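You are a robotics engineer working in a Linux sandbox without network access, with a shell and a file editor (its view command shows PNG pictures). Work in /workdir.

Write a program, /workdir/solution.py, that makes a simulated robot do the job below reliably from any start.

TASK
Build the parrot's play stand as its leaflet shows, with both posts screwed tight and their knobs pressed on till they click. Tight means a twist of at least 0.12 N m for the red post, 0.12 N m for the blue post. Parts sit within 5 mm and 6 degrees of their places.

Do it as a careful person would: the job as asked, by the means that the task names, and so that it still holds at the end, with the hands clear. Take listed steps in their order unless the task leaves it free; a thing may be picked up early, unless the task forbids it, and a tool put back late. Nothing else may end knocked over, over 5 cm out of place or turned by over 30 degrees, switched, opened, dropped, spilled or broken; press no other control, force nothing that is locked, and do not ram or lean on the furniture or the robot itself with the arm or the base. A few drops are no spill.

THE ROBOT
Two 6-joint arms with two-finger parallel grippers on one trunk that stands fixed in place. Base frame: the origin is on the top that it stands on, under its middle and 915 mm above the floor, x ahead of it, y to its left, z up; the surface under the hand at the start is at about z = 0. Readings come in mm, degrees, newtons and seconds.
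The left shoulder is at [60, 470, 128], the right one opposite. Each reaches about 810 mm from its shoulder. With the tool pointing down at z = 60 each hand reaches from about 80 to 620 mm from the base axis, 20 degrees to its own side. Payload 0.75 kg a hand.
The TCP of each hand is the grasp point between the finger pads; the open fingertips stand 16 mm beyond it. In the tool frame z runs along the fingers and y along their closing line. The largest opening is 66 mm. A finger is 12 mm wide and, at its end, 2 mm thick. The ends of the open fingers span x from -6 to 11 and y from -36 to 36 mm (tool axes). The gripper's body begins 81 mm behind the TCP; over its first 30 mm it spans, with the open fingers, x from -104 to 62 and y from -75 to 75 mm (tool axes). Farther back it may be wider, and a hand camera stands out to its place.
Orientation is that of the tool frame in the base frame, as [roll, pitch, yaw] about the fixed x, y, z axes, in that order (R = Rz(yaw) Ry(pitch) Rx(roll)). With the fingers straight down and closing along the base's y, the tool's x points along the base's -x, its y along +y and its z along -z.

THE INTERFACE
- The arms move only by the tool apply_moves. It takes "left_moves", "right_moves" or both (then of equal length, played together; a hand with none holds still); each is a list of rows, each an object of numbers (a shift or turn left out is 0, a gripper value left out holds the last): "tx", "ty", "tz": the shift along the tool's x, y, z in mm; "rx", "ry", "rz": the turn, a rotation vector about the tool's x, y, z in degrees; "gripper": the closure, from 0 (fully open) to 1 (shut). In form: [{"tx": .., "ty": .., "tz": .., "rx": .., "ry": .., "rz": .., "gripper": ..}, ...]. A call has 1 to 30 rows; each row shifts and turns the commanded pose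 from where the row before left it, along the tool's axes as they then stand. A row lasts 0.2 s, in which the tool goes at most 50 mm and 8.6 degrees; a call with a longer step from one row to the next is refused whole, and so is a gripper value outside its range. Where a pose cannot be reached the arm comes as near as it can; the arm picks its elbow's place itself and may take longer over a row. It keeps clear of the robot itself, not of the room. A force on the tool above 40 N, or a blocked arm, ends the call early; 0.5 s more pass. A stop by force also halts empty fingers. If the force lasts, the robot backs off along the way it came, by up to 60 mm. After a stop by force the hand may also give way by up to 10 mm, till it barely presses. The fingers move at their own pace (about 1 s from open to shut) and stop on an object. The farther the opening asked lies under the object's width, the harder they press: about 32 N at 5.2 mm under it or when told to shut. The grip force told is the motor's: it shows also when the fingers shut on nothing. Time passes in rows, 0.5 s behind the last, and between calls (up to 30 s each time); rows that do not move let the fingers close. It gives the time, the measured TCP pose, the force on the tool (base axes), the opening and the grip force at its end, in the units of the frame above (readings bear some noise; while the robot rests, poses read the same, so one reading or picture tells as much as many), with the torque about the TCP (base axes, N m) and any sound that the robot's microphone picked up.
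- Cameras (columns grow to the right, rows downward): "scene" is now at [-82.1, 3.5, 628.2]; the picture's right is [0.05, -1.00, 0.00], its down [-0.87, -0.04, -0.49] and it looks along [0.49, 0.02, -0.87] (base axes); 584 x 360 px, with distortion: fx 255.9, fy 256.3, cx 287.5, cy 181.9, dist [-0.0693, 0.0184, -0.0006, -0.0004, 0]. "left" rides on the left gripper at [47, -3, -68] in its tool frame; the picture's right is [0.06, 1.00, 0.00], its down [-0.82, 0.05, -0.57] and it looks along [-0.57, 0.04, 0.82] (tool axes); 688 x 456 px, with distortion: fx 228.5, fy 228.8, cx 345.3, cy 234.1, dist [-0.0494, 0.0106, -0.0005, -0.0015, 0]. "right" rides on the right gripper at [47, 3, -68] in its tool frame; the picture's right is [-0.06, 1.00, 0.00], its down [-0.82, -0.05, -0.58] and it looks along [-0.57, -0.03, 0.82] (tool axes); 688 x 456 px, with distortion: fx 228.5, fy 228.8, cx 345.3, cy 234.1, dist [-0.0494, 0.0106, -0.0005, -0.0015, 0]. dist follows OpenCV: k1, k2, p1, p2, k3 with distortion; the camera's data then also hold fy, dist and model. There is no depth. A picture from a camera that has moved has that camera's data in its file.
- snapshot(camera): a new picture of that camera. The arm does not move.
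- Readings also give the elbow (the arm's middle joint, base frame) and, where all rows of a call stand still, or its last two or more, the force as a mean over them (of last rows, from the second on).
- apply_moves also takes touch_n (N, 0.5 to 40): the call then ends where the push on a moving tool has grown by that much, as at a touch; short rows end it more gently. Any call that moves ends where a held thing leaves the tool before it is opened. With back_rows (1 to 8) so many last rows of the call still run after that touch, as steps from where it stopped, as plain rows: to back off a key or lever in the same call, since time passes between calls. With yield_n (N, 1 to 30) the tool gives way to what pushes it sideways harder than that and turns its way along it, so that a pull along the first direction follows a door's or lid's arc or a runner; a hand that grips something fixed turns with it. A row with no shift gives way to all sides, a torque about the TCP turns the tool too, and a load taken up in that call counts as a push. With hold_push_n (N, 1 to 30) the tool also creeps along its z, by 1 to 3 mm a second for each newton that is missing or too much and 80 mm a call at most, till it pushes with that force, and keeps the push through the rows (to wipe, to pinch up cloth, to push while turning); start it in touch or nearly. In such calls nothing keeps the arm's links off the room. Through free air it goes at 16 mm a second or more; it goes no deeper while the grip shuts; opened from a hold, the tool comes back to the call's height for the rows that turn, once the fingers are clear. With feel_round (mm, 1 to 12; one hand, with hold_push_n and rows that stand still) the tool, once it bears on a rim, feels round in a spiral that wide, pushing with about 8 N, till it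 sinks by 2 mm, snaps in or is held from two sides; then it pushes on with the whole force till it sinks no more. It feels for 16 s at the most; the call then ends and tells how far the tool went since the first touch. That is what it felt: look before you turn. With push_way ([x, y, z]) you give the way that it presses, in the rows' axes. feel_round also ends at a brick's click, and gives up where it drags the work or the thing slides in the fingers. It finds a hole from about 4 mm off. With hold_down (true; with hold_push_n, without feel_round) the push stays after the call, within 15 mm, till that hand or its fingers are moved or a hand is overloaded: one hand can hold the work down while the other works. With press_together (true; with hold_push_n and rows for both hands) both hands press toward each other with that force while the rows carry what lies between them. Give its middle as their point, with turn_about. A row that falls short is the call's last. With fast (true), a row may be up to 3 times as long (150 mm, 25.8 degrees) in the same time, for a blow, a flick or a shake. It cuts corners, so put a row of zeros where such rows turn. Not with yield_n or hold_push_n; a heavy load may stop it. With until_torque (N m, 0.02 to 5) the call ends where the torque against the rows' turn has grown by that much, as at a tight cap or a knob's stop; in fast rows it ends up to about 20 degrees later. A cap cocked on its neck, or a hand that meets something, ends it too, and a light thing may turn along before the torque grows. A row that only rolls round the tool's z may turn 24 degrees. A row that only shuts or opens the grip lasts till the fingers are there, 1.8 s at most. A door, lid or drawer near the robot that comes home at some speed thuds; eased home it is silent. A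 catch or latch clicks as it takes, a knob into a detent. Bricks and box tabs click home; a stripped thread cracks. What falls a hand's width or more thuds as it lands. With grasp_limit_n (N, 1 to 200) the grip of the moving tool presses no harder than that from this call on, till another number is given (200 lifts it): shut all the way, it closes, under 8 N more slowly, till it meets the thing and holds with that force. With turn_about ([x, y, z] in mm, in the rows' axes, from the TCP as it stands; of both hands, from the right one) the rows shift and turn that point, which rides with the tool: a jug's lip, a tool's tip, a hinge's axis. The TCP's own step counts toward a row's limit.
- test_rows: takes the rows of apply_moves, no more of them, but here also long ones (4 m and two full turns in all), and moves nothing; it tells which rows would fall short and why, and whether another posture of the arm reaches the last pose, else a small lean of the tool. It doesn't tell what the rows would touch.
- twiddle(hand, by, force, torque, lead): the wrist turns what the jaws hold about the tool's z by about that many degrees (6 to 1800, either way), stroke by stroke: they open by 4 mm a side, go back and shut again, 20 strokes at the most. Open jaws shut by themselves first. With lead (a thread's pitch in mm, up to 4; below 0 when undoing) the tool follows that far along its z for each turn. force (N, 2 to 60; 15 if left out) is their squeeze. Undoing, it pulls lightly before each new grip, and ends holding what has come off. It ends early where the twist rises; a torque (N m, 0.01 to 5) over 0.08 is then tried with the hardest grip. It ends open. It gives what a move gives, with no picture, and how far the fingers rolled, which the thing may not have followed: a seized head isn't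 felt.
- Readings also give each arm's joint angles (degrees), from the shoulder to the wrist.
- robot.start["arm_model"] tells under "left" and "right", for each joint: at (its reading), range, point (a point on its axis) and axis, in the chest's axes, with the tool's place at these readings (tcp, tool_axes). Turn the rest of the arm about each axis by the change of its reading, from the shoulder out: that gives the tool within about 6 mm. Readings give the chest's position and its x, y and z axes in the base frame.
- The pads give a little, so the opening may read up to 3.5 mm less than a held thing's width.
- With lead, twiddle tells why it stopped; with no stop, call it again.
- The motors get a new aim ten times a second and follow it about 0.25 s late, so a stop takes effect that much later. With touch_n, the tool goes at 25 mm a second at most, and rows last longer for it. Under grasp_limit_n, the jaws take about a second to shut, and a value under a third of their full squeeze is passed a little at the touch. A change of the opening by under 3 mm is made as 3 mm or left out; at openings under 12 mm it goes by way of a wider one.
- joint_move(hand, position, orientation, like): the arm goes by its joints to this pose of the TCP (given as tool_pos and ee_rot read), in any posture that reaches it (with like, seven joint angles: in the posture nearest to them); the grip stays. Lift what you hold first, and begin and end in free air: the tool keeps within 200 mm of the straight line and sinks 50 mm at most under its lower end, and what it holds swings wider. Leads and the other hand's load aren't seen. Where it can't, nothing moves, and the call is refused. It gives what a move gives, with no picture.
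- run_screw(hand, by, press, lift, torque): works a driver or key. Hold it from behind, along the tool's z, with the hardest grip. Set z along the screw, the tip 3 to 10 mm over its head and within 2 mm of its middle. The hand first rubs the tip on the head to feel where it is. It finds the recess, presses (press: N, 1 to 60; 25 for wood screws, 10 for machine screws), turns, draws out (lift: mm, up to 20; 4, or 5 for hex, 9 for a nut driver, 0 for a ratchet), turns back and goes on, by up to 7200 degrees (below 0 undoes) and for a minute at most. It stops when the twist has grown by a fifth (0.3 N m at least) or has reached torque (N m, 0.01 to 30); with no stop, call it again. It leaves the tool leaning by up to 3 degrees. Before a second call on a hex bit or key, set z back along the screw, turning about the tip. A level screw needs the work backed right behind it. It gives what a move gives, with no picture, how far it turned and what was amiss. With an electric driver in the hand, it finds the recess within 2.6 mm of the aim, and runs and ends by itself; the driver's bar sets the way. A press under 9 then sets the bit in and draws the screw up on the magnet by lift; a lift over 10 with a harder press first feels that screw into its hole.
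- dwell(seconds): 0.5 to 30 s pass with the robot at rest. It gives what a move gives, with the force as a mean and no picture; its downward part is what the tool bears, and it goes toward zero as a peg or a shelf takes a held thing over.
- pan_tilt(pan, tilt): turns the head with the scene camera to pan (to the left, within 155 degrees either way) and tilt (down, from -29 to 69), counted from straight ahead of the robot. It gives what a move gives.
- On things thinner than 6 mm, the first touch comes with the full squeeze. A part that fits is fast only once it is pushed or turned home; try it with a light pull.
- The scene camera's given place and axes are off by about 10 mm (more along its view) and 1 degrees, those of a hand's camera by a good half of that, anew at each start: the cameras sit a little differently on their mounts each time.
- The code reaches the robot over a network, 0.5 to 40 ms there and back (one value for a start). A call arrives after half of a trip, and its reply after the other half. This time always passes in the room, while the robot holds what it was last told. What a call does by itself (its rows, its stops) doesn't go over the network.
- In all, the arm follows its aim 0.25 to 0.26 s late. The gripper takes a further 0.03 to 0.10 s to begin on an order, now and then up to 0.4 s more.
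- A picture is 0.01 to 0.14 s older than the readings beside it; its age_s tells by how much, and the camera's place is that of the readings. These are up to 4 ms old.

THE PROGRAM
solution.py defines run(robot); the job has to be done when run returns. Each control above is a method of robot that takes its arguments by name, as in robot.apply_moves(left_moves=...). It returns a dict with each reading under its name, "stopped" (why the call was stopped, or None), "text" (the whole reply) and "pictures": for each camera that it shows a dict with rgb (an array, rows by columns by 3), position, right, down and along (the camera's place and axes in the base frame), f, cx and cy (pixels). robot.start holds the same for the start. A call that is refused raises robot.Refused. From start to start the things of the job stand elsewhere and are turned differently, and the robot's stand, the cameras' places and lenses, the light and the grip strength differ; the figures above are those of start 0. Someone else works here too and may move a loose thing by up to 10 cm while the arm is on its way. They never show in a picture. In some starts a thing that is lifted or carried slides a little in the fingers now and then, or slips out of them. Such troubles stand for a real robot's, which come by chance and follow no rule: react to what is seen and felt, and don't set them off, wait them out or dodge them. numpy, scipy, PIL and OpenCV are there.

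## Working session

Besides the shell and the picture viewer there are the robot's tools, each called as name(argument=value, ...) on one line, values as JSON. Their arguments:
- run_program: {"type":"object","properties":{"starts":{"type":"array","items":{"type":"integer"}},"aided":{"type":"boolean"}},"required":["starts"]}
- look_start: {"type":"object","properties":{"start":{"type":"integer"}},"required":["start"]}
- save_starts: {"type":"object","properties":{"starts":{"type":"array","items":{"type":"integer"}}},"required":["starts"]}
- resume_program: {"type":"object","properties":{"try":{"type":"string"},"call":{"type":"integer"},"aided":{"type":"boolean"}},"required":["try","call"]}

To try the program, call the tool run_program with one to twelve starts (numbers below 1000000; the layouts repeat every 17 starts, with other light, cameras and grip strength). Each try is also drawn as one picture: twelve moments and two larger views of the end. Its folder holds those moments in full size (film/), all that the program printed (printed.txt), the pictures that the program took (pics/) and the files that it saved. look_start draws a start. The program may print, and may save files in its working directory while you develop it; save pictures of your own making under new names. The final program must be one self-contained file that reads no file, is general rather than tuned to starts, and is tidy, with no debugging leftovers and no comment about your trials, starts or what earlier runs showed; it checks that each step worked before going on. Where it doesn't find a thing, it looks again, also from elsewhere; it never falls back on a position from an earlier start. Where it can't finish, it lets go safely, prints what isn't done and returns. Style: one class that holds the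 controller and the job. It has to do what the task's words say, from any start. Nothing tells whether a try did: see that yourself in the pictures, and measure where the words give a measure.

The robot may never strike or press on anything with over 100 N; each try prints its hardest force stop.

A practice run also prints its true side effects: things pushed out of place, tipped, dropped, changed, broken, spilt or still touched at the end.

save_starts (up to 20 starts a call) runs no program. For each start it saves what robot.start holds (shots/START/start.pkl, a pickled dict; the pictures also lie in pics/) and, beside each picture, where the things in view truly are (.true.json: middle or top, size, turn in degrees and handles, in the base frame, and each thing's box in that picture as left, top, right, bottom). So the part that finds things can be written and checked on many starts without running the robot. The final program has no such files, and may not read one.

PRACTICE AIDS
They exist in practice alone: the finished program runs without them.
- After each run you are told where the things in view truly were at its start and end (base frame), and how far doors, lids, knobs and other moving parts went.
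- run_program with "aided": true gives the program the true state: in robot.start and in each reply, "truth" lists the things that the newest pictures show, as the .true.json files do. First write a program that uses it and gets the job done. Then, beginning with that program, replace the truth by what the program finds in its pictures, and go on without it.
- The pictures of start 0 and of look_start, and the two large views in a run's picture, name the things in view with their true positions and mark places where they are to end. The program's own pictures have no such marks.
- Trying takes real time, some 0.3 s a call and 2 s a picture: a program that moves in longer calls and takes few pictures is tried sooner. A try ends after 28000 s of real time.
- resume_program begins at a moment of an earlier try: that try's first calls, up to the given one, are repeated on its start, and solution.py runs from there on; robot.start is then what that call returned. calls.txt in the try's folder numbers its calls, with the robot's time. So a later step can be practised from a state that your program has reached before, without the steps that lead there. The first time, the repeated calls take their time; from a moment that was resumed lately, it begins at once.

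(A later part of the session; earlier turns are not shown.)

```bash
cd /workdir; cat src/d_vision.py src/e_arm.py
```

```text
# ---------------------------------------------------------------- pictures

# Hue angle (from, to) and saturation (from, to) of each paint in the plane of log(R/G) and log(G/B).
PAINTS = {'wood': (42, 88, 0.1, 0.66), 'red': (-16, 11, 0.45, 9), 'blue': (-142, -98, 0.3, 9),
          'green': (112, 158, 0.28, 9), 'yellow': (69, 100, 0.47, 9), 'orange': (20, 54, 0.5, 9)}


def ramp(value, middle, width):
    return np.clip((value - middle) / width + 0.5, 0, 1)


def camera_pose(data):
    return pose(data['position'], Rotation.from_matrix(np.array([data['right'], data['down'], data['along']]).T).as_matrix())


def develop(data):
    """A picture with its lens, its camera's pose as read, and its colours set against the white."""
    rgb = np.asarray(data['rgb'], np.float32)
    soft = cv2.GaussianBlur(rgb, (0, 0), 0.7)
    log = np.log(soft + 10)
    a, b = log[..., 0] - log[..., 1], log[..., 1] - log[..., 2]
    pale = (soft.min(2) > 100) & (soft.max(2) < 252)
    white = np.zeros(2)
    for reach in (0.2, 0.12, 0.08):
        near = pale & (np.hypot(a - white[0], b - white[1]) < reach)
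        if near.sum() > 1500:
            white = np.array([np.median(a[near]), np.median(b[near])])
    a, b = a - white[0], b - white[1]
    return Record(rgb=soft, light=log.mean(2), hue=np.degrees(np.arctan2(b, a)), strength=np.hypot(a, b),
                  focal=np.array([data['f'], data.get('fy', data['f'])]), centre=np.array([data['cx'], data['cy']]),
                  lens=np.array(data.get('dist', np.zeros(5)), float), size=np.array(rgb.shape[1::-1]),
                  pose=camera_pose(data), free=np.ones(rgb.shape[:2], np.uint8), maps={})


def paint_map(picture, hue):
    """How much each pixel looks like that paint, from 0 to 1."""
    if hue not in picture.maps:
        a0, a1, s0, s1 = PAINTS[hue]
        picture.maps[hue] = (ramp(picture.hue, a0, 10) * ramp(picture.hue, a1, -10) * ramp(picture.strength, s0, 0.5 * s0)
                             * ramp(picture.strength, s1, -0.2) * ramp(picture.rgb.max(2), 45, 25)).astype(np.float32)
    return picture.maps[hue]


def project(picture, points):
    """The pixels of points in the camera's frame; what lies behind the camera comes out far off."""
    k1, k2, p1, p2, k3 = picture.lens
    depth = np.maximum(points[..., 2], 1e-3)
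    x, y = np.clip(points[..., 0] / depth, -3, 3), np.clip(points[..., 1] / depth, -3, 3)
    r2 = x * x + y * y
    radial = 1 + np.minimum(r2, 4) * (k1 + np.minimum(r2, 4) * (k2 + np.minimum(r2, 4) * k3))
    return np.stack([x * radial + 2 * p1 * x * y + p2 * (r2 + 2 * x * x),
                     y * radial + p1 * (r2 + 2 * y * y) + 2 * p2 * x * y], -1) * picture.focal + picture.centre


def pixels_of(picture, points):
    return project(picture, apply(inverse(picture.pose), points))


def sample(image, pixels):
    pixels = pixels.astype(np.float32)
    return cv2.remap(image, pixels[..., 0], pixels[..., 1], cv2.INTER_LINEAR, borderMode=cv2.BORDER_REPLICATE)


def in_view(picture, pixels, border=4):
    inside = ((pixels > border) & (pixels < picture.size - 1 - border)).all(-1)
    index = np.clip(np.rint(pixels), 0, picture.size - 1).astype(int)
    return inside & (picture.free[index[..., 1], index[..., 0]] > 0)


def blank_fingers(picture, mount, opening):
    """Marks the pixels that the camera's own fingers cover."""
    corners = np.array([(-38, 9.8, -80), (-2.4, 0, 16), (8, 0, 17), (8, 2.5, 15), (17, 23, -33), (20, 60, -37), (20, 120, -50)])
    covered = np.zeros_like(picture.free)
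    for sign in BOTH:
        pixels = project(picture, apply(inverse(mount), (corners + opening / 2 * Y) * [1, sign, 1]))
        pixels = np.vstack([pixels, picture.centre + [sign * 900, 500], [pixels[0, 0], picture.centre[1] + 500]])
        cv2.fillPoly(covered, [np.rint(pixels).astype(np.int32)], 1)
    picture.free[cv2.dilate(covered, np.ones((7, 7))) > 0] = 0


def visible_marks(picture, scene, spheres):
    """The contour points of the things in scene, a list of (shape, pose), that nothing hides."""
    eye = picture.pose[:3, 3]
    rows = []
    for owner, (form, place) in enumerate(scene):
        c = contour(form, apply(inverse(place), eye))
        rows.append(np.c_[apply(place, c[:, 0:3]), c[:, 3:6] @ place[:3, :3].T, c[:, 6:9] @ place[:3, :3].T, c[:, 9:],
                          np.full(len(c), owner)])
    rows = np.vstack(rows)
    rows = rows[((rows[:, :3] - eye) @ picture.pose[:3, 2] > 12) & in_view(picture, pixels_of(picture, rows[:, :3]))]
    hidden = behind_spheres(spheres, eye, rows[:, :3])
    for owner, (form, place) in enumerate(scene):
        middle = apply(place, form.middle) - eye
        near = np.flatnonzero(~hidden & (length(cross(unit(rows[:, :3] - eye), middle)) < form.radius))
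        back = inverse(place)
        for solid in form.solids if len(near) else ():
            hidden[near] |= hides(solid, apply(back, eye), apply(back, rows[near, :3]), np.where(rows[near, 11] == owner, -0.7, 0.6))
    rows = rows[~hidden]
    points = rows[:, :3]
    pixels = pixels_of(picture, points)
    slopes = np.stack([(pixels_of(picture, points + 0.1 * axis) - pixels) / 0.1 for axis in (X, Y, Z)], 2)
    along, outward = (slopes @ rows[:, 3:6, None])[..., 0], (slopes @ rows[:, 6:9, None])[..., 0]
    normals = unit(along)[:, ::-1] * [1, -1]
    normals *= np.sign((outward * normals).sum(1, keepdims=True))
    return Record(points=points, pixels=pixels, normals=normals, slopes=(normals[:, :, None] * slopes).sum(1),
                  hues=rows[:, 9].astype(int), owners=rows[:, 11].astype(int),
                  weights=np.minimum(length(along) * rows[:, 10] / 2.5, 1.0))


def find_edges(picture, marks, reaches):
    """Searches across each mark, as far as its reach, for its edge: the offset in pixels and whether there was one."""
    offsets = np.arange(-np.ceil(reaches.max()) - 3, np.ceil(reaches.max()) + 3.1, 0.5)
    grid = marks.pixels[:, None] + offsets[:, None] * marks.normals[:, None]
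    along = marks.normals[:, None, ::-1] * [1, -1]
    colours = (sample(picture.rgb, grid) + sample(picture.rgb, grid + along) + sample(picture.rgb, grid - along)) / 3
    slope = np.zeros(grid.shape[:2])
    slope[:, 1:-1] = length(colours[:, 2:] - colours[:, :-2])
    fits = np.zeros(grid.shape[:2])
    for index in np.unique(marks.hues):
        rows, hue = marks.hues == index, HUES[index]
        values = sample(paint_map(picture, hue) if hue in PAINTS else picture.light, grid[rows])
        inner, outer = np.roll(values, 4, 1), np.roll(values, -4, 1)
        if hue in PAINTS:
            fits[rows] = inner * (1 - 0.7 * outer) * np.minimum(slope[rows] / 14, 1) * ramp(slope[rows], 40, 200)
        elif hue == 'steel':
            fits[rows] = np.minimum(slope[rows] / 60, 1)
        else:
            fits[rows] = np.minimum((outer - inner) / (1.2 if hue == 'dark' else 1.0), 1)
    peak = (slope >= np.roll(slope, 1, 1)) & (slope > np.roll(slope, -1, 1)) & (np.abs(offsets) <= reaches[:, None])
    fits *= peak & (fits > 0.1) & in_view(picture, grid, 2)
    best = np.argmax(fits * np.exp(-(offsets / reaches[:, None]) ** 2), 1)
    rows = np.arange(len(best))
    found = fits[rows, best] > 0
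    best = np.clip(best, 1, len(offsets) - 2)
    left, middle, right = slope[rows, best - 1], slope[rows, best], slope[rows, best + 1]
    fine = np.clip(0.5 * (left - right) / np.minimum(left - 2 * middle + right, -1e-6), -0.5, 0.5)
    return offsets[best] + 0.5 * fine, found


def top_view(picture, hue, xs, ys, height):
    """What shows at each spot of a level: a paint, or for 'rim k' an edge across the k-th of twelve directions."""
    pixels = pixels_of(picture, lattice(xs, ys, [height])).reshape(len(xs), len(ys), 2)
    seen = in_view(picture, pixels)
    if hue in PAINTS:
        return sample(paint_map(picture, hue), pixels) * seen
    down, right = np.gradient(cv2.GaussianBlur(sample(picture.light, pixels), (0, 0), 0.6), xs[1] - xs[0])
    way = spokes(24)[int(hue.split()[1])]
    across, along = np.abs(down * way[0] + right * way[1]), np.abs(down * way[1] - right * way[0])
    return cv2.dilate(np.clip((across - 1.5 * along) / 0.04, 0, 1).astype(np.float32), np.ones((2, 2))) * seen


def likely_places(picture, form, floor, low, high, cell):
    """Where between the corners low and high a shape may stand on a floor: (score up to 1, pose), best first."""
    rim = int(max(np.abs(points[:, :2]).max() for points, _, _ in form.probes) * 1.5 / cell) + 1
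    xs, ys = [np.arange(a - rim * cell, b + rim * cell, cell) for a, b in zip(low, high)]
    size = np.array([len(xs), len(ys)]) - 2 * rim
    best, best_yaw, views = np.full(size, -9.0), np.zeros(size), {}
    for yaw in np.arange(0, max(form.period, 1), 4.0):
        score = np.zeros(size, np.float32)
        for points, hue, weight in form.probes:
            for x, y, z in apply(flat(0, 0, floor + form.rest, yaw), points):
                if (hue, z) not in views:
                    views[hue, z] = top_view(picture, hue, xs, ys, z).astype(np.float32)
                i, j = rim + round(x / cell), rim + round(y / cell)
                score += np.float32(weight / len(points)) * views[hue, z][i:i + size[0], j:j + size[1]]
        best_yaw[score > best] = yaw
        best = np.maximum(best, score)
    best = best / sum(max(weight, 0) for _, _, weight in form.probes)
    smooth = cv2.GaussianBlur(best, (0, 0), 0.8)
    span = 2 * int(15 / cell) + 1
    peaks = np.argwhere((smooth >= cv2.dilate(smooth, np.ones((span, span)))) & (best > 0.2))
    return sorted(((best[i, j], flat(xs[i + rim], ys[j + rim], floor + form.rest, best_yaw[i, j])) for i, j in peaks),
                  key=lambda found: -found[0])


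# ---------------------------------------------------------------- the arms

HANDS = ('left', 'right')
SHOULDERS = {'left': np.array([60.0, 470.0, 128.0]), 'right': np.array([60.0, -470.0, 128.0])}
MIRROR = {'left': np.array([-1, 1, 1, -1, 1, -1]), 'right': np.ones(6)}
UPPER_ARM, ELBOW_BEND, FOREARM, HAND = 305.94, 11.31, 300.0, 200.0
JOINT_LOW, JOINT_HIGH = np.array([-120, -95, 30, -165, -98, -168]), np.array([120, 64, 168, 165, 122, 168])
DOWN = about(1, 180.0)
OPEN = 66.0
LEVERS = np.array([8.0, 8.0, 6.5, 3.5, 4.0, 1.8])  # about how far each joint moves the gripper, per degree
SOFTNESS = np.array([0, 0.155, 0.13, 0.3, 0.3, 0])  # of each joint, in degrees per N m
FRICTION = np.array([0.27, 0.6, 0.5, 0.15, 0.22, 0.22])  # how far each joint trails its command


def tool_pose(reading, hand):
    return pose(reading[hand + '_tool_pos'], Rotation.from_euler('xyz', reading[hand + '_ee_rot'], degrees=True).as_matrix())


def joints_of(reading, hand):
    return np.delete(np.array(reading[hand + '_joint angles'], float), 2) * MIRROR[hand]


def links(hand, q):
    """The tool's pose, and a point and the axis of each joint.  Joint angles are counted alike for both arms."""
    base = pose(SHOULDERS[hand]) @ about(2, q[..., 0])
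    elbow = base @ about(1, q[..., 1] + ELBOW_BEND) @ pose(UPPER_ARM * Z) @ about(1, q[..., 2] - ELBOW_BEND)
    wrist = elbow @ pose(FOREARM * Z) @ about(2, q[..., 3])
    tool = wrist @ about(1, q[..., 4]) @ about(2, q[..., 5]) @ pose(HAND * Z)
    return (tool, np.stack([t[..., :3, 3] for t in (base, base, elbow, wrist, wrist, wrist)], -2),
            np.stack([t[..., :3, k] for t, k in zip((base, base, elbow, wrist, wrist, tool), (2, 1, 1, 2, 1, 2))], -2))


def joints_for(hand, tool, near=np.zeros(6)):
    """The joint angles for a pose of the tool, with the forearm's roll nearest to that of near; NaN out of reach."""
    wrist = tool[..., :3, 3] - HAND * tool[..., :3, 2] - SHOULDERS[hand]
    out, up, span = length(wrist[..., :2]), wrist[..., 2], length(wrist)
    span = np.where((span > 60) & (span < UPPER_ARM + FOREARM), span, np.nan)
    upper = np.arctan2(out, up) - np.arccos((span ** 2 + UPPER_ARM ** 2 - FOREARM ** 2) / (2 * span * UPPER_ARM))
    fore = np.degrees(np.arctan2(out - UPPER_ARM * np.sin(upper), up - UPPER_ARM * np.cos(upper)))
    q1, q2 = np.degrees(np.arctan2(wrist[..., 1], wrist[..., 0])), np.degrees(upper) - ELBOW_BEND
    rest = about(1, -fore) @ about(2, -q1) @ tool
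    q4, q5, q6 = np.degrees([np.arctan2(rest[..., 1, 2], rest[..., 0, 2]), np.arccos(np.clip(rest[..., 2, 2], -1, 1)),
                             np.arctan2(rest[..., 2, 1], -rest[..., 2, 0])])
    flip = np.abs(wrap(q4 - near[..., 3])) > 90
    return np.stack([q1, q2, fore - q2, wrap(q4 + 180 * flip), np.where(flip, -q5, q5), wrap(q6 + 180 * flip)], -1)


def leeway(q):
    """How far the nearest joint is from the end of its useful range."""
    return np.nan_to_num(np.minimum(q - JOINT_LOW, JOINT_HIGH - q).min(-1), nan=-99)


def burdens(hand, q):
    """The torque of the arm's own weight on each joint, in N m."""
    tool, points, axes = links(hand, q)
    centres = np.array([points[1:3].mean(0), points[2:4].mean(0), apply(tool, (-10, 0, -120))])
    weights = np.array([[8, 7.5, 9]] * 2 + [[0, 7.5, 9]] + [[0, 0, 9]] * 3) / 1000
    return (cross(((centres - points[:, None]) * weights[..., None]).sum(1), -Z) * axes).sum(1)


def finger_spheres(opening):
    rows = [(2.7 + x, 1.5, 14, 2) for x in (-3.5, 3.5)] + [(2 + x, 3.5, 7, 3) for x in (-4.5, 4.5)]
    rows += [(1 + x, 6, -2, 4.5) for x in (-5.5, 5.5)] + [(x, 9, -13, 6.5) for x in (-7, 6)]
    rows += [(x, 13, -27, 9) for x in (-9, 7)] + [(x, 19, -45, 14) for x in (-12, 6)] + [(x, 22, -65, 16) for x in (-14, 6)]
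    return np.vstack([(np.array(rows) + [0, opening / 2, 0, 0]) * [1, sign, 1, 1] for sign in BOTH])


GRIPPER = np.vstack([beads(solid, 12) for solid in (
    box(-25, 20, -75, 75, -115, -81), box(32, 62, -18, 18, -85, -53), box(-104, -55, -25, 25, -125, -81),
    box(-60, 45, -20, 20, -125, -95), box(-28, 28, -32, 32, -170, -115))])


def arm_spheres(hand, q, opening):
    """Spheres that fill the arm; those of the gripper's body and the links leave some room to spare."""
    tool, points, _ = links(hand, q)
    shares = np.linspace(0, 1, 8)[:, None]
    limbs = [points[..., k, None, :] * (1 - shares) + points[..., k + 1, None, :] * shares for k in (1, 2)]
    limbs = np.concatenate(limbs, -2)
    return np.concatenate([moved_spheres(tool, np.vstack([finger_spheres(opening), GRIPPER + [0, 0, 0, 3]])),
                           np.concatenate([limbs, np.full(limbs.shape[:-1] + (1,), 48.0)], -1)], -2)
```

```bash
cd /workdir; cat src/f_belief.py
```

```text
# ---------------------------------------------------------------- the controller and the job

PLAY = np.array([0.8, 0.8, 0.8, 0.15, 0.15, 0.15])  # how far a tool may lie from where its arm's model puts it
MISFIT = np.array([0.12, 0.12, 0.12, 0.0012, 0.0012, 0.0012, 0.35])  # of a shape in one picture: mm, radians, pixels
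WORK_AREA = np.array([[70.0, -630.0], [500.0, 450.0]])
SURVEY_SPOTS = {'left': [(250, 60), (240, 250)], 'right': [(260, -200), (340, -390)]}
TALLEST_PART = 215.0
SURROUNDINGS = [shape(solids=[solid]) for solid in (
    box(475, 600, -200, 200, 0, 100), box(505, 600, -640, 460, 0, 150), box(600, 660, -640, 460, 0, 330),
    box(410, 620, -800, -640, 0, 340), drum(60, 0, 40, 35), box(10, 62, -24, 24, 0, 480))]


class Trouble(Exception):
    """A step did not go as it should."""


class PlayStandBuilder:
    """Keeps a belief about the arms, cameras and parts, corrects it from pictures, and builds the stand.

    The belief is a tree of nodes, each with its pose in its parent's frame, and one covariance over all of them.
    """

    def __init__(self, robot):
        self.robot = robot
        self.reading = robot.start
        self.covariance = np.zeros((0, 0))
        self.nodes = []
        self.fixed = self.new_unknowns(np.zeros(6))
        self.arms = {hand: self.new_arm(hand) for hand in HANDS}
        self.cameras = {hand: arm.camera for hand, arm in self.arms.items()}
        self.cameras['scene'] = self.new_node(None, camera_pose(robot.start['pictures']['scene']), (9, 9, 11, 1, 1, 1))
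        self.things = {name: self.new_node(None, None, np.zeros(6), name=name, form=form, built=False, share=0.0, shown=0.0)
                       for name, form in kit().items()}
        self.base = self.things['base']
        self.surveying = True

    # ------------------------------------------------------------ belief

    def new_unknowns(self, spreads):
        count = len(self.covariance)
        self.covariance = np.pad(self.covariance, (0, len(spreads)))
        self.covariance[count:, count:] = np.diag(np.square(spreads))
        return np.arange(count, count + len(spreads))

    def new_node(self, parent, place, spreads, arm=None, **more):
        self.nodes.append(Record(parent=parent, place=place, at=self.new_unknowns(spreads), arm=arm, **more))
        return self.nodes[-1]

    def new_arm(self, hand):
        """An arm's unknowns: its stand, each joint's offset and sag, the play that is left, and the camera's mount."""
        told = tool_pose(self.reading, hand)
        arm = Record(hand=hand, q=joints_of(self.reading, hand), aim=told, held=None, closure=0.0, opening=OPEN, errors=np.zeros(12),
                     at=self.new_unknowns([1.2, 1.2, 1.2, 2.2, 2.2, 2.5, 0, 0.12, 0.2, 0.5, 0.5, 0]),
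                     mount=inverse(told) @ camera_pose(self.robot.start['pictures'][hand]))
        stand = self.new_node(None, pose(SHOULDERS[hand]), (2, 2, 2, 0.3, 0.3, 0))
        arm.tool = self.new_node(stand, np.eye(4), PLAY, arm)
        arm.camera = self.new_node(arm.tool, arm.mount, (6, 6, 6, 0.5, 0.5, 0.5))
        return arm

    def locate(self, node):
        """The pose of a node, and how each unknown would shift and turn it (as a twist about the origin)."""
        outer, slopes = self.locate(node.parent) if node.parent else (np.eye(4), np.zeros((6, len(self.covariance))))
        if node.arm:
            arm, load = node.arm, burdens(node.arm.hand, node.arm.q)
            outer = outer @ pose(-SHOULDERS[arm.hand])
            tool, points, axes = links(arm.hand, arm.q + arm.errors[:6] + arm.errors[6:] * load)
            joints = twists(apply(outer, points), axes @ outer[:3, :3].T)
            slopes[:, arm.at] = np.c_[joints, joints * load]
            outer = outer @ tool
        place = outer @ node.place
        slopes[:3, node.at[:3]] = outer[:3, :3]
        slopes[:, node.at[3:]] = twists(place[:3, 3], outer[:3, :3].T)
        return place, slopes

    def where(self, node):
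        return self.locate(node)[0]

    def known(self):
        return [thing for thing in self.things.values() if thing.place is not None]

    def put(self, thing, place, spreads, parent=None):
        """Starts the belief about a thing afresh; place and spreads are in the frame of its new parent."""
        thing.parent, thing.place = parent, place
        self.covariance[thing.at] = self.covariance[:, thing.at] = 0
        self.loosen(thing, spreads)

    def loosen(self, node, spreads):
        self.covariance[node.at, node.at] += np.square(spreads)

    def correct(self, change):
        for node in self.nodes:
            if node.place is not None:
                node.place = nudged(node.place, change[node.at])
        for arm in self.arms.values():
            arm.errors = arm.errors + change[arm.at]

    def follow(self, arm, told, near):
        """Takes in a new reading of a tool's pose; the farther it went, the less is known of its play."""
        step = gap(links(arm.hand, arm.q)[0], told)
        q = joints_for(arm.hand, told, near)
        arm.q = q if np.abs(q - near).max() < 5 else near
        kept = np.exp(-(length(step[:3]) + 3 * length(step[3:])) / 250)
        arm.tool.place = nudged(np.eye(4), kept * gap(np.eye(4), arm.tool.place))
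        self.covariance[arm.tool.at] *= kept
        self.covariance[:, arm.tool.at] *= kept
        self.loosen(arm.tool, PLAY * np.sqrt(1 - kept ** 2))

    def note(self, reading):
        self.reading = reading
        for hand, arm in self.arms.items():
            self.follow(arm, tool_pose(reading, hand), joints_of(reading, hand))
            arm.opening = max(reading[hand + '_opening'], 0.0)
        return reading

    # ------------------------------------------------------------ seeing

    def study(self, camera, picture, things, spheres):
        """Corrects the belief so that the things lie on their edges in the picture.

        Each thing is left with how many of its edge points showed and the share of them that matched.
        """
        change, trusted, count = np.zeros(len(self.covariance)), np.ones(len(things)), len(things)
        for rounds in range(12):
            picture.pose, eye_slopes = self.locate(camera)
            places, slopes = zip(*[self.locate(thing) for thing in things])
            marks = visible_marks(picture, [(thing.form, place) for thing, place in zip(things, places)], spheres)
            owned = (marks.owners == np.arange(count)[:, None]).astype(float)
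            if not len(marks.points):
                shown = share = np.zeros(count)
                break
            middles = np.array([apply(place, thing.form.middle) for thing, place in zip(things, places)])
            moves = np.array(slopes) - eye_slopes
            moves[:, :3] += np.cross(moves[:, 3:], middles[:, :, None], axis=1)
            linked = moves.reshape(6 * count, -1) @ self.covariance
            expected = linked @ moves.reshape(6 * count, -1).T
            grain = np.maximum(0.4 * length(marks.slopes), 1.0)
            rates = np.c_[marks.slopes, cross(marks.points - middles[marks.owners], marks.slopes), grain]
            own = expected.reshape(count, 6, count, 6)[np.arange(count), :, np.arange(count)]
            scatter = np.sqrt(np.abs(np.einsum('ni,nij,nj->n', rates[:, :6], own[marks.owners], rates[:, :6])))
            extra = np.minimum(3 * scatter, 45) * 0.6 ** rounds
            reaches = 2 * grain + extra
            offsets, found = find_edges(picture, marks, reaches)
            last = rounds > 0 and np.percentile(extra / grain, 95) < 1.2 or rounds == 11
            misses, so_far = -offsets, (moves @ change).ravel()
            for narrowing in (2, 3, 4, 5, 5):
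                widths = np.maximum(reaches / narrowing, 0.6 * grain)
                weights = (found * marks.weights * trusted[marks.owners] / np.maximum(widths, 0.9 * grain) ** 2
                           / (1 + (misses / widths) ** 2) ** 1.5)
                firm = ((owned * weights) @ (rates[:, :, None] * rates[:, None]).reshape(-1, 49)).reshape(-1, 7, 7)
                pull = ((owned * weights * offsets) @ rates)[..., None]
                eased = np.linalg.solve(np.eye(7) + firm * MISFIT ** 2, np.concatenate([firm, pull], 2))
                firm = block_diag(*eased[:, :6, :6])
                gain = np.linalg.inv(np.eye(6 * count) + firm @ expected)
                total = linked.T @ gain @ (firm @ so_far + eased[:, :6, 7].ravel())
                misses = ((moves @ (total - change))[marks.owners] * rates[:, :6]).sum(1) - offsets
                shown = owned @ marks.weights
                share = owned @ (marks.weights * found * (np.abs(misses) < 1.1 * grain)) / np.maximum(shown, 1)
                if last and narrowing == 4:
                    trusted = (share > 0.3) & (shown > 4)
            self.correct(total - change)
            change = total
            if last:
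                self.covariance -= linked.T @ gain @ firm @ linked
                self.covariance = (self.covariance + self.covariance.T) / 2
                break
        picture.pose = self.where(camera)
        for k, thing in enumerate(things):
            thing.shown, thing.share = shown[k], share[k]

    def take_picture(self, name, data=None):
        """A picture with its camera's believed pose; that of a hand has its own fingers blanked out."""
        picture = develop(data or self.robot.snapshot(camera=name)['pictures'][name])
        if name in HANDS:
            arm = self.arms[name]
            self.follow(arm, picture.pose @ inverse(arm.mount), arm.q)
            if arm.opening > OPEN - 1 and np.trace(self.covariance[np.ix_(arm.camera.at, arm.camera.at)]) > 0.25:
                fingers = Record(parent=arm.tool, place=np.eye(4), at=self.fixed, arm=None, form=finger_shape(OPEN))
                self.study(arm.camera, picture, [fingers], np.zeros((0, 4)))
            blank_fingers(picture, arm.camera.place, arm.opening)
        picture.pose = self.where(self.cameras[name])
        return picture

    def other_arms(self, name):
        return np.vstack([self.arm_spheres(arm) for hand, arm in self.arms.items() if hand != name])

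    def look(self, name, picture=None):
        picture = picture or self.take_picture(name)
        self.study(self.cameras[name], picture, self.known(), self.other_arms(name))
        return picture

    def pin(self, name, picture, thing, found):
        """Corrects the belief so that the thing shows about where a search of the picture has found it."""
        points = thing.form.middle + (0.6 * thing.form.radius * spokes(4) if thing.form.period else np.zeros((1, 3)))
        place, slopes = self.locate(thing)
        slopes = slopes - self.locate(self.cameras[name])[1]
        misses = (pixels_of(picture, apply(found, points)) - pixels_of(picture, apply(place, points))).ravel()
        rates = np.vstack([(pixels_of(picture, point + np.eye(3)) - pixels_of(picture, point)).T
                           @ (slopes[:3] + np.cross(slopes[3:], point, axis=0)) for point in apply(place, points)])
        noise = (4 if thing is self.base else 2.5) ** 2 * np.eye(len(misses))
        gain = self.covariance @ rates.T @ np.linalg.inv(rates @ self.covariance @ rates.T + noise)
        self.covariance -= gain @ rates @ self.covariance
        self.correct(gain @ misses)
        picture.pose = self.where(self.cameras[name])

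    def memory(self):
        return ([(node.parent, node.place) for node in self.nodes], [arm.errors for arm in self.arms.values()],
                self.covariance.copy())

    def recall(self, memory):
        for node, (parent, place) in zip(self.nodes, memory[0]):
            node.parent, node.place = parent, place
        for arm, errors in zip(self.arms.values(), memory[1]):
            arm.errors = errors
        self.covariance = memory[2].copy()

    def find(self, name, picture, thing, area=WORK_AREA, floor=TRAY_FLOOR, slack=0.5, afresh=True):
        """Searches a picture for a thing that stands on a floor within the area, and tells whether it was there.

        Unless afresh, the thing is taken to be where it was and the camera to be off.
        """
        camera, before, best = self.cameras[name], self.memory(), (0.0, None)
        others = [other for other in self.known() if other is not thing]
        spheres = np.vstack([self.other_arms(name), *[moved_spheres(self.where(other), other.form.beads)
                                                       for other in others if other is not self.base]])
        places = [(score, place) for score, place in likely_places(picture, thing.form, floor, *area, 2.0)[:40]
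                  if score > 0.45 and (not afresh or self.room(moved_spheres(place, thing.form.beads), others) > -4)]
        for score, place in places[:4]:
            if afresh:
                self.put(thing, place, (100, 100, slack, 0.3, 0.3, 30 if thing.form.period else 0))
            self.pin(name, picture, thing, place)
            self.study(camera, picture, [thing], spheres)
            self.report('  cand', thing.name, name, round(float(score), 2), place[:2, 3], round(thing.share, 2), round(thing.shown))
            if thing.share > 0.5 and thing.shown > 10 and score * thing.share > best[0]:
                best = (score * thing.share, self.memory())
            self.recall(before)
            picture.pose = self.where(camera)
            if best[0] > 0.7:
                break
        if best[1]:
            self.recall(best[1])
            picture.pose = self.where(camera)
        return best[1] is not None

    def report(self, *words):
        print(*words)
```

```bash
cd /workdir; cat src/g_motion.py src/h_survey.py dev/hooks.py dev/core.py dev/build.py solution.py
```

```text
    # ------------------------------------------------------------ room
    # Joint angles in plans are the true ones; as_told() turns them into readings.

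    def posture(self, arm):
        return arm.q + arm.errors[:6] + arm.errors[6:] * burdens(arm.hand, arm.q)

    def as_told(self, arm, q):
        return q - arm.errors[:6] - arm.errors[6:] * burdens(arm.hand, q - arm.errors[:6])

    def footing(self, arm):
        return arm.tool.parent.place @ pose(-SHOULDERS[arm.hand])

    def joints_to(self, arm, tools, near=np.zeros(6)):
        return joints_for(arm.hand, inverse(self.footing(arm)) @ tools @ inverse(arm.tool.place), near)

    def arm_spheres(self, arm, q=None, opening=None):
        spheres = arm_spheres(arm.hand, self.posture(arm) if q is None else q, arm.opening if opening is None else opening)
        spheres[..., :3] = apply(self.footing(arm), spheres[..., :3])
        return spheres

    def room(self, spheres, things):
        """The least distance from the spheres to the things and the surroundings, for each set in a stack of sets."""
        least = np.minimum(spheres[..., 2] - spheres[..., 3], 40.0)
        for form, place in [(thing.form, self.where(thing)) for thing in things] + [(form, np.eye(4)) for form in SURROUNDINGS]:
            points = apply(inverse(place), spheres[..., :3])
            near = (np.abs(points - form.middle) < form.half + spheres[..., 3:] + 25).all(-1)
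            if near.any():
                distances = np.min([distance_to(solid, points[near]) for solid in form.solids], 0)
                least[near] = np.minimum(least[near], distances - spheres[near][:, 3])
        return least.min(-1)

    def clearance(self, arm, q, opening=None, with_load=True, with_other=True):
        """How far the arm, and what it holds, keep from everything else at each of these postures."""
        spheres = self.arm_spheres(arm, q, opening)
        if arm.held and with_load:
            tools = self.footing(arm) @ links(arm.hand, q)[0]
            spheres = np.concatenate([spheres, moved_spheres(tools @ arm.held.place, arm.held.form.beads)], -2)
        least = self.room(spheres, [thing for thing in self.known() if thing is not arm.held])
        if self.surveying:
            least = np.minimum(least, (spheres[..., :-16, 2] - spheres[..., :-16, 3]).min(-1) - TALLEST_PART)
        if with_other:
            least = np.minimum(least, sphere_gap(spheres, self.other_arms(arm.hand)))
        return least

    def rate(self, arm, tools, opening, near=np.zeros(6), with_other=False):
        """Costs and joint angles for a stack of ways, each a list of tool poses; the cost is infinite where one fails."""
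        q = self.joints_to(arm, tools, near)
        spare = leeway(q - arm.errors[:6]).min(-1)
        fine = (spare > 0) & (np.abs(q[..., 4]).min(-1) > 10) & (np.abs(np.diff(q, axis=-2, prepend=q[..., :1, :])).max((-1, -2)) < 45)
        costs = np.full(fine.shape, np.inf)
        if fine.any():
            clear = np.concatenate([self.clearance(arm, some, opening, False, with_other)
                                    for some in np.array_split(q[fine], fine.sum() // 100 + 1)])
            costs[fine] = np.where(clear.min(-1) > 0, 0, np.inf) + (
                3 * (np.maximum(12 - clear, 0) / 12).mean(-1) + np.maximum(12 - spare[fine], 0) / 8
                + np.maximum(np.abs(q[fine][:, 0, 3]) - 20, 0) / 60 + np.abs(q[fine][:, 0, 5]) / 400
                + np.maximum(30 - np.abs(q[fine][:, 0, 4]), 0) / 20)
        return costs, q

    def plan(self, arm, goal, margin=12.0):
        """A chain of postures that leads the arm to the goal with room to spare."""
        start = self.posture(arm)
        ends = np.array([start, goal])
        at_ends = np.minimum(self.clearance(arm, ends), margin)

        def free(a, b):
            q = np.linspace(a, b, int(np.abs((b - a) * LEVERS).sum() / 25) + 2)
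            away = np.abs((q[:, None] - ends) * LEVERS).sum(-1)
            return (self.clearance(arm, q) >= np.minimum((at_ends - 0.5 + 0.08 * away).min(1), margin)).all()

        if free(start, goal):
            return [start, goal]
        chance = np.random.default_rng(0)
        for boldness in (0.3, 0.6, 1.2):
            vias = []
            for end, other in (ends, ends[::-1]):
                tool = links(arm.hand, end)[0]
                raised = joints_for(arm.hand, np.array([shifted(tool, (Z - back * tool[:3, 2]) * rise / (1 + back))
                                                        for back in (0, 3) for rise in (30, 70, 120, 180)]), end)
                drawn = end + chance.normal(size=(24, 6)) * [15, 15, 25, 15, 40, 40] * boldness + [0, -35 * boldness, 0, 0, 0, 0]
                drawn += (other - end) * chance.uniform(0, 0.4, (24, 1))
                vias.append([end] + [via for via in np.vstack([raised, drawn]) if leeway(via - arm.errors[:6]) > 0 and free(end, via)])
            chains = sorted(([start, a, b, goal] for a in vias[0] for b in vias[1]),
                            key=lambda chain: length(np.diff(chain, axis=0) * LEVERS).sum())
            for chain in chains[:40] + chains[40::6]:
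                if free(chain[1], chain[2]):
                    return chain
        raise Trouble(f'the {arm.hand} arm finds no clear way')

    # ------------------------------------------------------------ moving

    def rows_to(self, arm, aims):
        """The rows that take the commanded pose through the aims."""
        rows = []
        for aim in aims:
            step = gap(arm.aim, aim)
            for part in between(arm.aim, aim, int(max(length(step[:3]) / 49, length(step[3:]) / 8.5)) + 1):
                step = gap(np.eye(4), inverse(arm.aim) @ part)
                rows.append(dict(zip(('tx', 'ty', 'tz', 'rx', 'ry', 'rz'), step.tolist()), gripper=arm.closure))
                arm.aim = part
        return rows

    def command(self, arm, aims, **options):
        """Moves the commanded pose through the aims, and tells why the robot stopped early if it did."""
        for first in range(0, len(aims), 24):
            rows = self.rows_to(arm, aims[first:first + 24])
            for some in (rows[:30], rows[30:]):
                if some and self.note(self.robot.apply_moves(**{arm.hand + '_moves': some}, **options))['stopped']:
                    arm.aim = links(arm.hand, arm.q + self.sag(arm, arm.q))[0]
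                    return self.reading['stopped']
        return None

    def sag(self, arm, told):
        """How far the command has to lie from the joint angles for the arm to bear its weight."""
        return -SOFTNESS * burdens(arm.hand, told)

    def track(self, arm, postures, learn=True, **options):
        """Leads the arm through the postures, with the command running ahead by the joints' sag and friction."""
        aims, before, lead = [], arm.q, np.zeros(6)
        for q in postures:
            told = self.as_told(arm, q)
            lead = np.clip(lead + (told - before) / 0.1, -1, 1)
            aims.append(told + self.sag(arm, told) + FRICTION * lead)
            before = told
        stopped = self.command(arm, links(arm.hand, np.array(aims))[0], **options)
        if learn and not stopped:
            short = told - arm.q
            slack = FRICTION * (1 - np.abs(lead))
            arm.aim = links(arm.hand, aims[-1] - 0.75 * (short - np.clip(short, -slack, slack)))[0]
        return stopped

    def travel(self, arm, goal):
        """Takes the arm to a posture by a clear way."""
        chain = np.array(self.plan(arm, goal))
        dense = np.vstack([np.linspace(a, b, 20, endpoint=False) for a, b in zip(chain, chain[1:])] + [goal])
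        tools = links(arm.hand, dense)[0]
        steps = np.max([length(np.diff(tools[:, :3, 3], axis=0)) / 42, length(turn_of(inverse(tools[:-1]) @ tools[1:])) / 7.5,
                        np.abs(np.diff(dense, axis=0)).max(1) / 8], 0)
        clock = np.r_[0, np.cumsum(steps + 1e-9)]
        count = int(clock[-1]) + 1
        times = np.interp(np.arange(1, count + 4), [0, 1, count + 0.01, count + 2], [0, min(0.5, clock[-1] / 3), max(clock[-1] - 0.7, clock[-1] * 2 / 3), clock[-1]])
        self.expect_free(self.track(arm, np.array([np.interp(times, clock, joint) for joint in dense.T]).T))

    def expect_free(self, stopped):
        if stopped:
            raise Trouble(stopped)

    def glide(self, arm, tool, pace=15.0, **options):
        """Moves the tool along a straight line, by pace a row."""
        here = self.where(arm.tool)
        step = gap(here, tool)
        count = int(max(length(step[:3]), 4 * length(step[3:])) / pace) + 1
        q = self.joints_to(arm, between(here, tool, count), self.posture(arm))
        if leeway(q - arm.errors[:6]).min() < -2.5:
            raise Trouble(f'the {arm.hand} arm cannot reach')
        return self.track(arm, np.vstack([q, q[-1]]), **options)

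    def grip(self, arm, opening, **options):
        arm.closure = float(np.clip(1 - opening / OPEN, 0, 1))
        self.command(arm, [arm.aim], **options)

    def park(self, arm):
        self.travel(arm, np.array([8 * np.sign(SHOULDERS[arm.hand][1]), -32, 100, 0, 92, 0]))

    def view(self, arm, point, distance=350.0, leans=(0, 15, 30), way=None, choice=0):
        """Points a hand's camera at a point, from above or from about the given way, and takes a picture."""
        sweet = arm.camera.place[:3, 3] + distance * unit([-0.27, 0, 1])
        tools = (pose(point) @ about(2, np.arange(0, 360, 15.0))[:, None] @ about(1, -np.array(leans, float)) @ DOWN
                 @ pose(-sweet)).reshape(-1, 1, 4, 4)
        costs, q = self.rate(arm, tools, arm.opening, with_other=True)
        eyes = apply(tools[:, 0], arm.camera.place[None, :3, 3])[:, 0]
        costs += angle_between(eyes - point, Z if way is None else way) / 15 + np.abs(q[:, 0, 5]) / 100
        for k in np.argsort(np.nan_to_num(costs, nan=np.inf))[choice:choice + 3]:
            if costs[k] < np.inf and self.clearance(arm, q[k]) > 5:
                self.travel(arm, q[k, 0])
                return self.take_picture(arm.hand)
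        return None

    # ------------------------------------------------------------ finding the parts

    def survey(self):
        """Finds every part, and learns how each arm and camera lies to its readings."""
        for arm in self.arms.values():
            self.take_picture(arm.hand, self.robot.start['pictures'][arm.hand])
            self.park(arm)
        picture = self.take_picture('scene')
        self.find('scene', picture, self.base, floor=0, slack=0.1)
        for name, thing in self.things.items():
            if name.split()[0] in HUES:
                self.find('scene', picture, thing)
        for hand, spots in SURVEY_SPOTS.items():
            for count, spot in enumerate(spots):
                picture = self.view(self.arms[hand], np.array([*spot, 0.0]), 370)
                if count == 0:
                    self.find(hand, picture, self.base, floor=0, afresh=False)
                self.look(hand, picture)
                for thing in self.things.values():
                    if thing.place is None:
                        self.find(hand, picture, thing, np.clip(spot + np.array([[-170], [170]]), *WORK_AREA))
            self.park(self.arms[hand])
        self.surveying = False
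"""Dev wrapper: logs calls, saves overlays and checkpoints."""
from core import *
import built,traceback
class Spy:
    def __init__(s,robot,B): s.r=robot;s.B=B;s.start=robot.start;s.Refused=robot.Refused;s.calls=0;s.last=robot.start;s.truth=robot.start.get('truth')
    def __getattr__(s,name):
        f=getattr(s.r,name)
        def g(**kw):
            s.calls+=1;r=f(**kw)
            if r.get('truth'): s.truth=r['truth']
            if name not in('snapshot','test_rows'):
                s.last=r;extra=[l for l in r['text'].split('\n') if l and not l.startswith(('left_','right_','clock','chest','head')) and 'joints allow' not in l]
                if extra: s.B.report('   TEXT',name,' | '.join(extra))
            return r
        return g
class Dev(PlayStandBuilder):
    def __init__(s,robot,resume=None):
        s.out=open('out.txt','w');s.t0=time.time();s.n=0;s.moves=[];s.verbose=True
        os.makedirs('ov',exist_ok=True);os.makedirs('cp',exist_ok=True)
        if resume:
            d=pickle.load(open(resume,'rb'));s.__dict__.update(d['state']);s.robot=Spy(robot,s);s.robot.calls=d['calls'];s.reading=robot.start
        else: super().__init__(Spy(robot,s))
    def report(s,*w):
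        print('%4d %5.0f'%(s.robot.calls,s.reading.get('clock',0)),*[round(x,2) if isinstance(x,float) else x for x in w],file=s.out,flush=True)
    def checkpoint(s,tag=''):
        st={k:v for k,v in s.__dict__.items() if k not in('out','robot','t0','reading','moves')}
        pickle.dump(dict(state=st,calls=s.robot.calls),open('cp/%d.pkl'%s.robot.calls,'wb'));s.report('CHECKPOINT',tag,'real %.0f'%(time.time()-s.t0))
    def look(s,name,picture=None):
        cam=s.cameras[name];picture=picture or s.take_picture(name);p0=s.where(cam);super().look(name,picture)
        if s.verbose: s.report('  look',name,gap(p0,s.where(cam)),' '.join('%s:%d/%d'%(t.name[0]+t.name.split()[-1][0],100*t.share,t.shown) for t in s.known() if t.shown>5))
        cv2.imwrite('ov/%04d_%s.jpg'%(s.robot.calls,name),overlay(s,picture,name,1.5,label='%d %s'%(s.robot.calls,name)),[cv2.IMWRITE_JPEG_QUALITY,90])
        return picture
    def track(s,arm,postures,learn=True,**o):
        q0=arm.q.copy();r=super().track(arm,postures,learn,**o)
        s.moves.append((arm.hand,q0,[s.as_told(arm,q) for q in postures[-4:]],arm.q.copy(),learn,r,len(postures),s.robot.calls))
        return r
    def errors(s):
        if not s.robot.truth: return
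        TR=truth_poses(s.robot.truth);o=[]
        for t in s.known():
            c=[v for k,v in TR.items() if k==t.name or t.name[-1].isdigit() and k[:3]==t.name[:3]]
            if c: P=s.where(t);Q=min(c,key=lambda Q:length(Q[:3,3]-P[:3,3]));o.append('%s %s'%(t.name,(P[:3,3]-Q[:3,3]).round().astype(int)))
        s.report('ERR',' '.join(o))
    def guarded(s,f):
        try: f()
        except Exception: s.report(traceback.format_exc());print(traceback.format_exc()[-400:])
        pickle.dump(s.moves,open('moves.pkl','wb'));s.report('END real %.0f'%(time.time()-s.t0))
import sys,os,pickle,json,time
sys.path.insert(0,'/workdir/dev')
if not os.environ.get('NOBUILD'):
    from build import build; build()
from built import *
np.set_printoptions(precision=2,suppress=True,linewidth=170)
def overlay(B,pic,name,scale=1.5,crop=None,label=None):
    im=cv2.resize(np.clip(pic.rgb,0,255).astype(np.uint8)[:,:,::-1],None,fx=scale,fy=scale,interpolation=cv2.INTER_CUBIC)
    sp=np.vstack([B.arm_spheres(a) for h,a in B.arms.items() if h!=name])
    if B.known():
        m=visible_marks(pic,[(t.form,B.where(t)) for t in B.known()],sp)
        if len(m.points):
            g=np.maximum(0.4*length(m.slopes),1);off,f=find_edges(pic,m,2*g)
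            for p,ok in zip(m.pixels,f&(np.abs(off)<1.1*g)):
                cv2.circle(im,tuple(np.rint(((p+.5)*scale-.5)*16).astype(int)),15,(0,255,0) if ok else (255,0,255),-1,cv2.LINE_AA,4)
    if crop: im=im[int(crop[1]*scale):int(crop[3]*scale),int(crop[0]*scale):int(crop[2]*scale)].copy()
    if label: cv2.putText(im,label,(5,20),0,0.6,(0,255,255),2)
    return im
def tile(ims,cols,out='/workdir/dev/c.png'):
    h=max(i.shape[0] for i in ims);w=max(i.shape[1] for i in ims)
    ims=[cv2.copyMakeBorder(i,0,h-i.shape[0],0,w-i.shape[1],0) for i in ims]
    while len(ims)%cols: ims.append(ims[0]*0)
    cv2.imwrite(out,np.vstack([np.hstack(ims[i:i+cols]) for i in range(0,len(ims),cols)]))
def truth_poses(truth):
    out={};n={}
    for t in truth:
        k=t['name'].replace('play stand ','').replace(' chew','').replace('ladder ','').replace('treat ','');x,y,z=t['centre']
        if k in('side','rung','cup'): n[k]=n.get(k,0)+1;k+=' %d'%n[k]
        out[k]=flat(x,y,12.3 if 'rung' in k else t['foot_top_z'][0],t['yaw']+(90 if 'rung' in k else 0))
    return out
import glob
def build():
    s=''.join(open(f).read() for f in sorted(glob.glob('/workdir/src/[a-z]_*.py')))
    open('/workdir/dev/built.py','w').write(s)
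    return s
if __name__=='__main__': build()
import sys; sys.path.insert(0,'/workdir/dev')
from hooks import *
def run(robot):
    B=Dev(robot)
    def job():
        B.survey();B.look('scene');B.errors();B.checkpoint('survey')
        for a in B.arms.values(): B.report(a.errors,gap(a.mount,a.camera.place),a.tool.parent.place[:3,3])
        R,L=B.arms['right'],B.arms['left'];out=[]
        for k,yaw in enumerate((0,90,180)):
            B.travel(R,B.joints_to(R,flat(260,-120,130,yaw)@DOWN))
            B.look('right')
            p=B.view(L,np.array([260,-120,200.]),300,(45,60,70,80),Y+.1*Z) if k==0 else B.take_picture('left')
            B.look('left',p);out.append((p,B.where(R.tool)))
        pickle.dump(out,open('grip.pkl','wb'))
    B.guarded(job)
```

```bash
cd /workdir; ls runs/010_start1 runs/010_start1/*/ | head -80; cat runs/010_start1/out.txt | cut -c1-260; cat runs/010_start1/calls.txt | cut -c1-200; cat dev/g1.py
```

```text
runs/010_start1:
calls.txt
cp
film
film.png
grip.pkl
moves.pkl
out.txt
ov
pics
printed.txt
solution.py

runs/010_start1/cp/:
14.pkl

runs/010_start1/film/:
00_0s.png
01_6s.png
02_6s.png
03_6s.png
04_14s.png
05_21s.png
06_28s.png
07_28s.png
08_37s.png
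09_37s.png
10_45s.png
11_45s.png

runs/010_start1/ov/:
0005_left.jpg
0007_left.jpg
0010_right.jpg
0012_right.jpg
0014_scene.jpg
0016_right.jpg
0018_left.jpg
0020_right.jpg
0021_left.jpg
0023_right.jpg
0024_left.jpg

runs/010_start1/pics/:
000_left.json
000_left.png
000_right.json
000_right.png
000_scene.json
000_scene.png
004_scene.json
004_scene.png
006_left.json
006_left.png
009_left.json
009_left.png
013_right.json
013_right.png
015_right.json
015_right.png
018_scene.json
018_scene.png
020_right.json
020_right.png
023_left.json
023_left.png
025_right.json
025_right.png
026_left.json
026_left.png
029_right.json
029_right.png
030_left.json
030_left.png
   3     6   cand base scene 0.98 [250. -84.] 0.92 297
   3     6   cand red post scene 0.83 [322. 308.] 0.94 56
   3     6   cand blue post scene 0.83 [322. 234.] 0.97 53
   3     6   cand red knob scene 1.0 [242. 324.] 1.0 17
   3     6   cand blue knob scene 1.0 [242. 264.] 1.0 17
   3     6   cand yellow ring scene 0.91 [ 392. -482.] 0.95 24
   3     6   cand green ring scene 1.0 [236. 188.] 1.0 32
   5    11   cand base left 0.74 [ 292. -114.] 0.85 362
   5    11   cand base left 0.51 [460. -74.] 0.04 284
   5    11   cand base left 0.5 [256. -82.] 0.03 350
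   5    11   cand base left 0.47 [ 460. -132.] 0.03 300
   5    11   look left [-0.04  0.16  0.3   0.09 -0.11  0.06] bb:84/362 rp:100/33 bp:99/127 bk:100/28 yr:43/18 gr:90/65
   5    11   cand perch left 0.66 [246. 128.] 0.76 181
   5    11   cand perch left 0.63 [220. 130.] 0.49 191
   5    11   cand perch left 0.61 [276. 126.] 0.55 167
   7    14   look left [ 1.3   3.2   0.56  0.19 -0.26 -0.68] bb:88/149 rp:95/24 bp:95/93 rk:100/30 bk:100/27 yr:45/17 gr:98/48 pp:50/144
   7    14   cand cup 1 left 0.85 [170. 322.] 0.7 65
   7    14   cand cup 1 left 0.84 [168. 234.] 0.78 56
   7    14   cand cup 1 left 0.57 [348. 280.] 0.55 37
   7    14   cand cup 2 left 0.85 [170. 322.] 0.7 65
   7    14   cand cup 2 left 0.57 [348. 280.] 0.53 37
  10    21   cand base right 0.76 [ 272. -116.] 0.9 380
  10    21   cand base right 0.55 [ 346. -138.] 0.03 329
  10    21   cand base right 0.55 [338. -86.] 0.04 396
  10    21   cand base right 0.54 [316. -86.] 0.02 404
  10    21   look right [-0.37  0.64  0.34 -0.14 -0.15  0.03] bb:90/380 rp:97/50 bp:98/77 rk:100/12 bk:97/13 yr:92/77 gr:89/28 pp:61/72
  10    21   cand side 1 right 0.63 [ 358. -358.] 0.64 163
  10    21   cand side 1 right 0.63 [ 418. -352.] 0.74 169
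  10    21   cand side 1 right 0.59 [ 388. -302.] 0.09 120
  10    21   cand side 1 right 0.53 [ 426. -296.] 0.11 113
  10    21   cand side 2 right 0.67 [ 358. -360.] 0.64 163
  10    21   cand side 2 right 0.54 [ 428. -296.] 0.07 74
  10    21   cand rung 1 right 1.0 [ 254. -324.] 0.98 88
  12    25   look right [ 2.75 -0.68  0.69  0.08 -0.06  0.16] bb:93/416 bp:63/7 yr:91/41 gr:100/9 pp:69/101 s1:81/105 s2:76/107 r1:95/84
  12    25   cand rung 2 right 1.0 [ 274. -442.] 1.0 85
  12    25   cand rung 3 right 1.0 [ 286. -500.] 0.99 86
  12    25   cand rung 4 right 0.98 [ 262. -384.] 0.96 85
  14    28   look scene [ 0.15  0.07 -0.3  -0.01 -0.01 -0.01] bb:92/297 rp:90/56 bp:94/52 rk:100/17 bk:100/16 yr:98/21 gr:100/31 pp:82/101 s1:83/59 s2:91/64 r1:85/39 r2:86/38 r3:61/38 r4:92/39 c1:63/31 c2:73/31
  14    28 ERR base [-2  4  0] red post [-8  4  0] blue post [-8  4  0] red knob [-9  3  0] blue knob [-7  3  0] yellow ring [4 6 0] green ring [-7  3  0] perch [-6  3  0] side 1 [2 6 0] side 2 [2 5 0] rung 1 [1 4 0] rung 2 [3 4 0] rung 3 [5 4 0] rung 4 [2 4 0
  14    28 CHECKPOINT survey real 29
  14    28 [ 1.14 -0.7   0.35 -1.64  2.69  2.84  0.    0.03  0.03  0.01  0.01  0.  ] [-8.51  1.54  6.18  0.57 -0.3   0.31] [ 60.   471.15 127.89]
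  14    28 [-0.44 -0.72  0.45  3.39 -1.8   1.71  0.   -0.01  0.05 -0.01  0.    0.  ] [ 2.32 -2.7  -1.7  -0.24  0.3   0.23] [  59.2  -471.33  127.3 ]
  16    31   look right [-2.08  0.76 -1.46 -0.4  -0.16 -0.  ] bb:97/308 pp:72/77 s2:37/6 r1:57/99 r2:57/48 r3:50/16 r4:62/81
  18    37   look left [ 3.92  1.04 -0.59 -0.08 -0.15  1.39] bb:84/76 yr:55/9 s1:64/92 s2:77/61 r1:60/66 r2:80/36 r3:73/32 r4:87/58
  20    41   look right [ 1.25 -0.26  0.11  0.23  0.22  0.05] bb:96/391 rp:100/22 bp:2/59 rk:86/16 bk:100/18 gr:95/34 pp:89/170 c1:85/31 c2:89/26
  21    41   look left [ 0.  0.  0. -0. -0.  0.] bb:4/84 yr:0/9 s1:0/91 s2:0/80 r1:11/66 r2:17/36 r3:16/32 r4:12/57
  23    45   look right [ 1.05  1.42 -0.08 -0.21  0.29 -0.04] bb:97/351 gr:96/29 pp:98/102 r1:58/98 r4:57/52 c1:100/10
  24    45   look left [ 0.  0.  0. -0. -0. -0.] bb:5/86 yr:0/9 s1:0/91 s2:0/54 r1:9/65 r2:15/36 r3:19/32 r4:14/57
  24    45 END real 51
1 4.1 s apply_moves
2 6.4 s apply_moves
3 6.4 s snapshot
4 10.7 s apply_moves
5 10.7 s snapshot
6 14.4 s apply_moves
7 14.4 s snapshot
8 18.0 s apply_moves
9 21.2 s apply_moves
10 21.2 s snapshot
11 25.0 s apply_moves
12 25.0 s snapshot
13 27.6 s apply_moves
14 27.7 s snapshot
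15 31.4 s apply_moves
16 31.4 s snapshot
17 37.0 s apply_moves
18 37.1 s snapshot
19 40.9 s apply_moves
20 40.9 s snapshot
21 41.1 s snapshot
22 44.9 s apply_moves
23 44.9 s snapshot
24 45.1 s snapshot
from core import *
D=pickle.load(open('/workdir/runs/010_start1/grip.pkl','rb'));ims=[]
for p,T in D:
    im=cv2.resize(np.clip((p.rgb/255)**.6*255,0,255).astype(np.uint8)[:,:,::-1],None,fx=1.2,fy=1.2,interpolation=cv2.INTER_CUBIC)
    ims.append(im)
ims.append(cv2.resize(cv2.imread(sorted(__import__('glob').glob('/workdir/runs/010_start1/film/*'))[-1]),(825,516)))
tile(ims,2)
```

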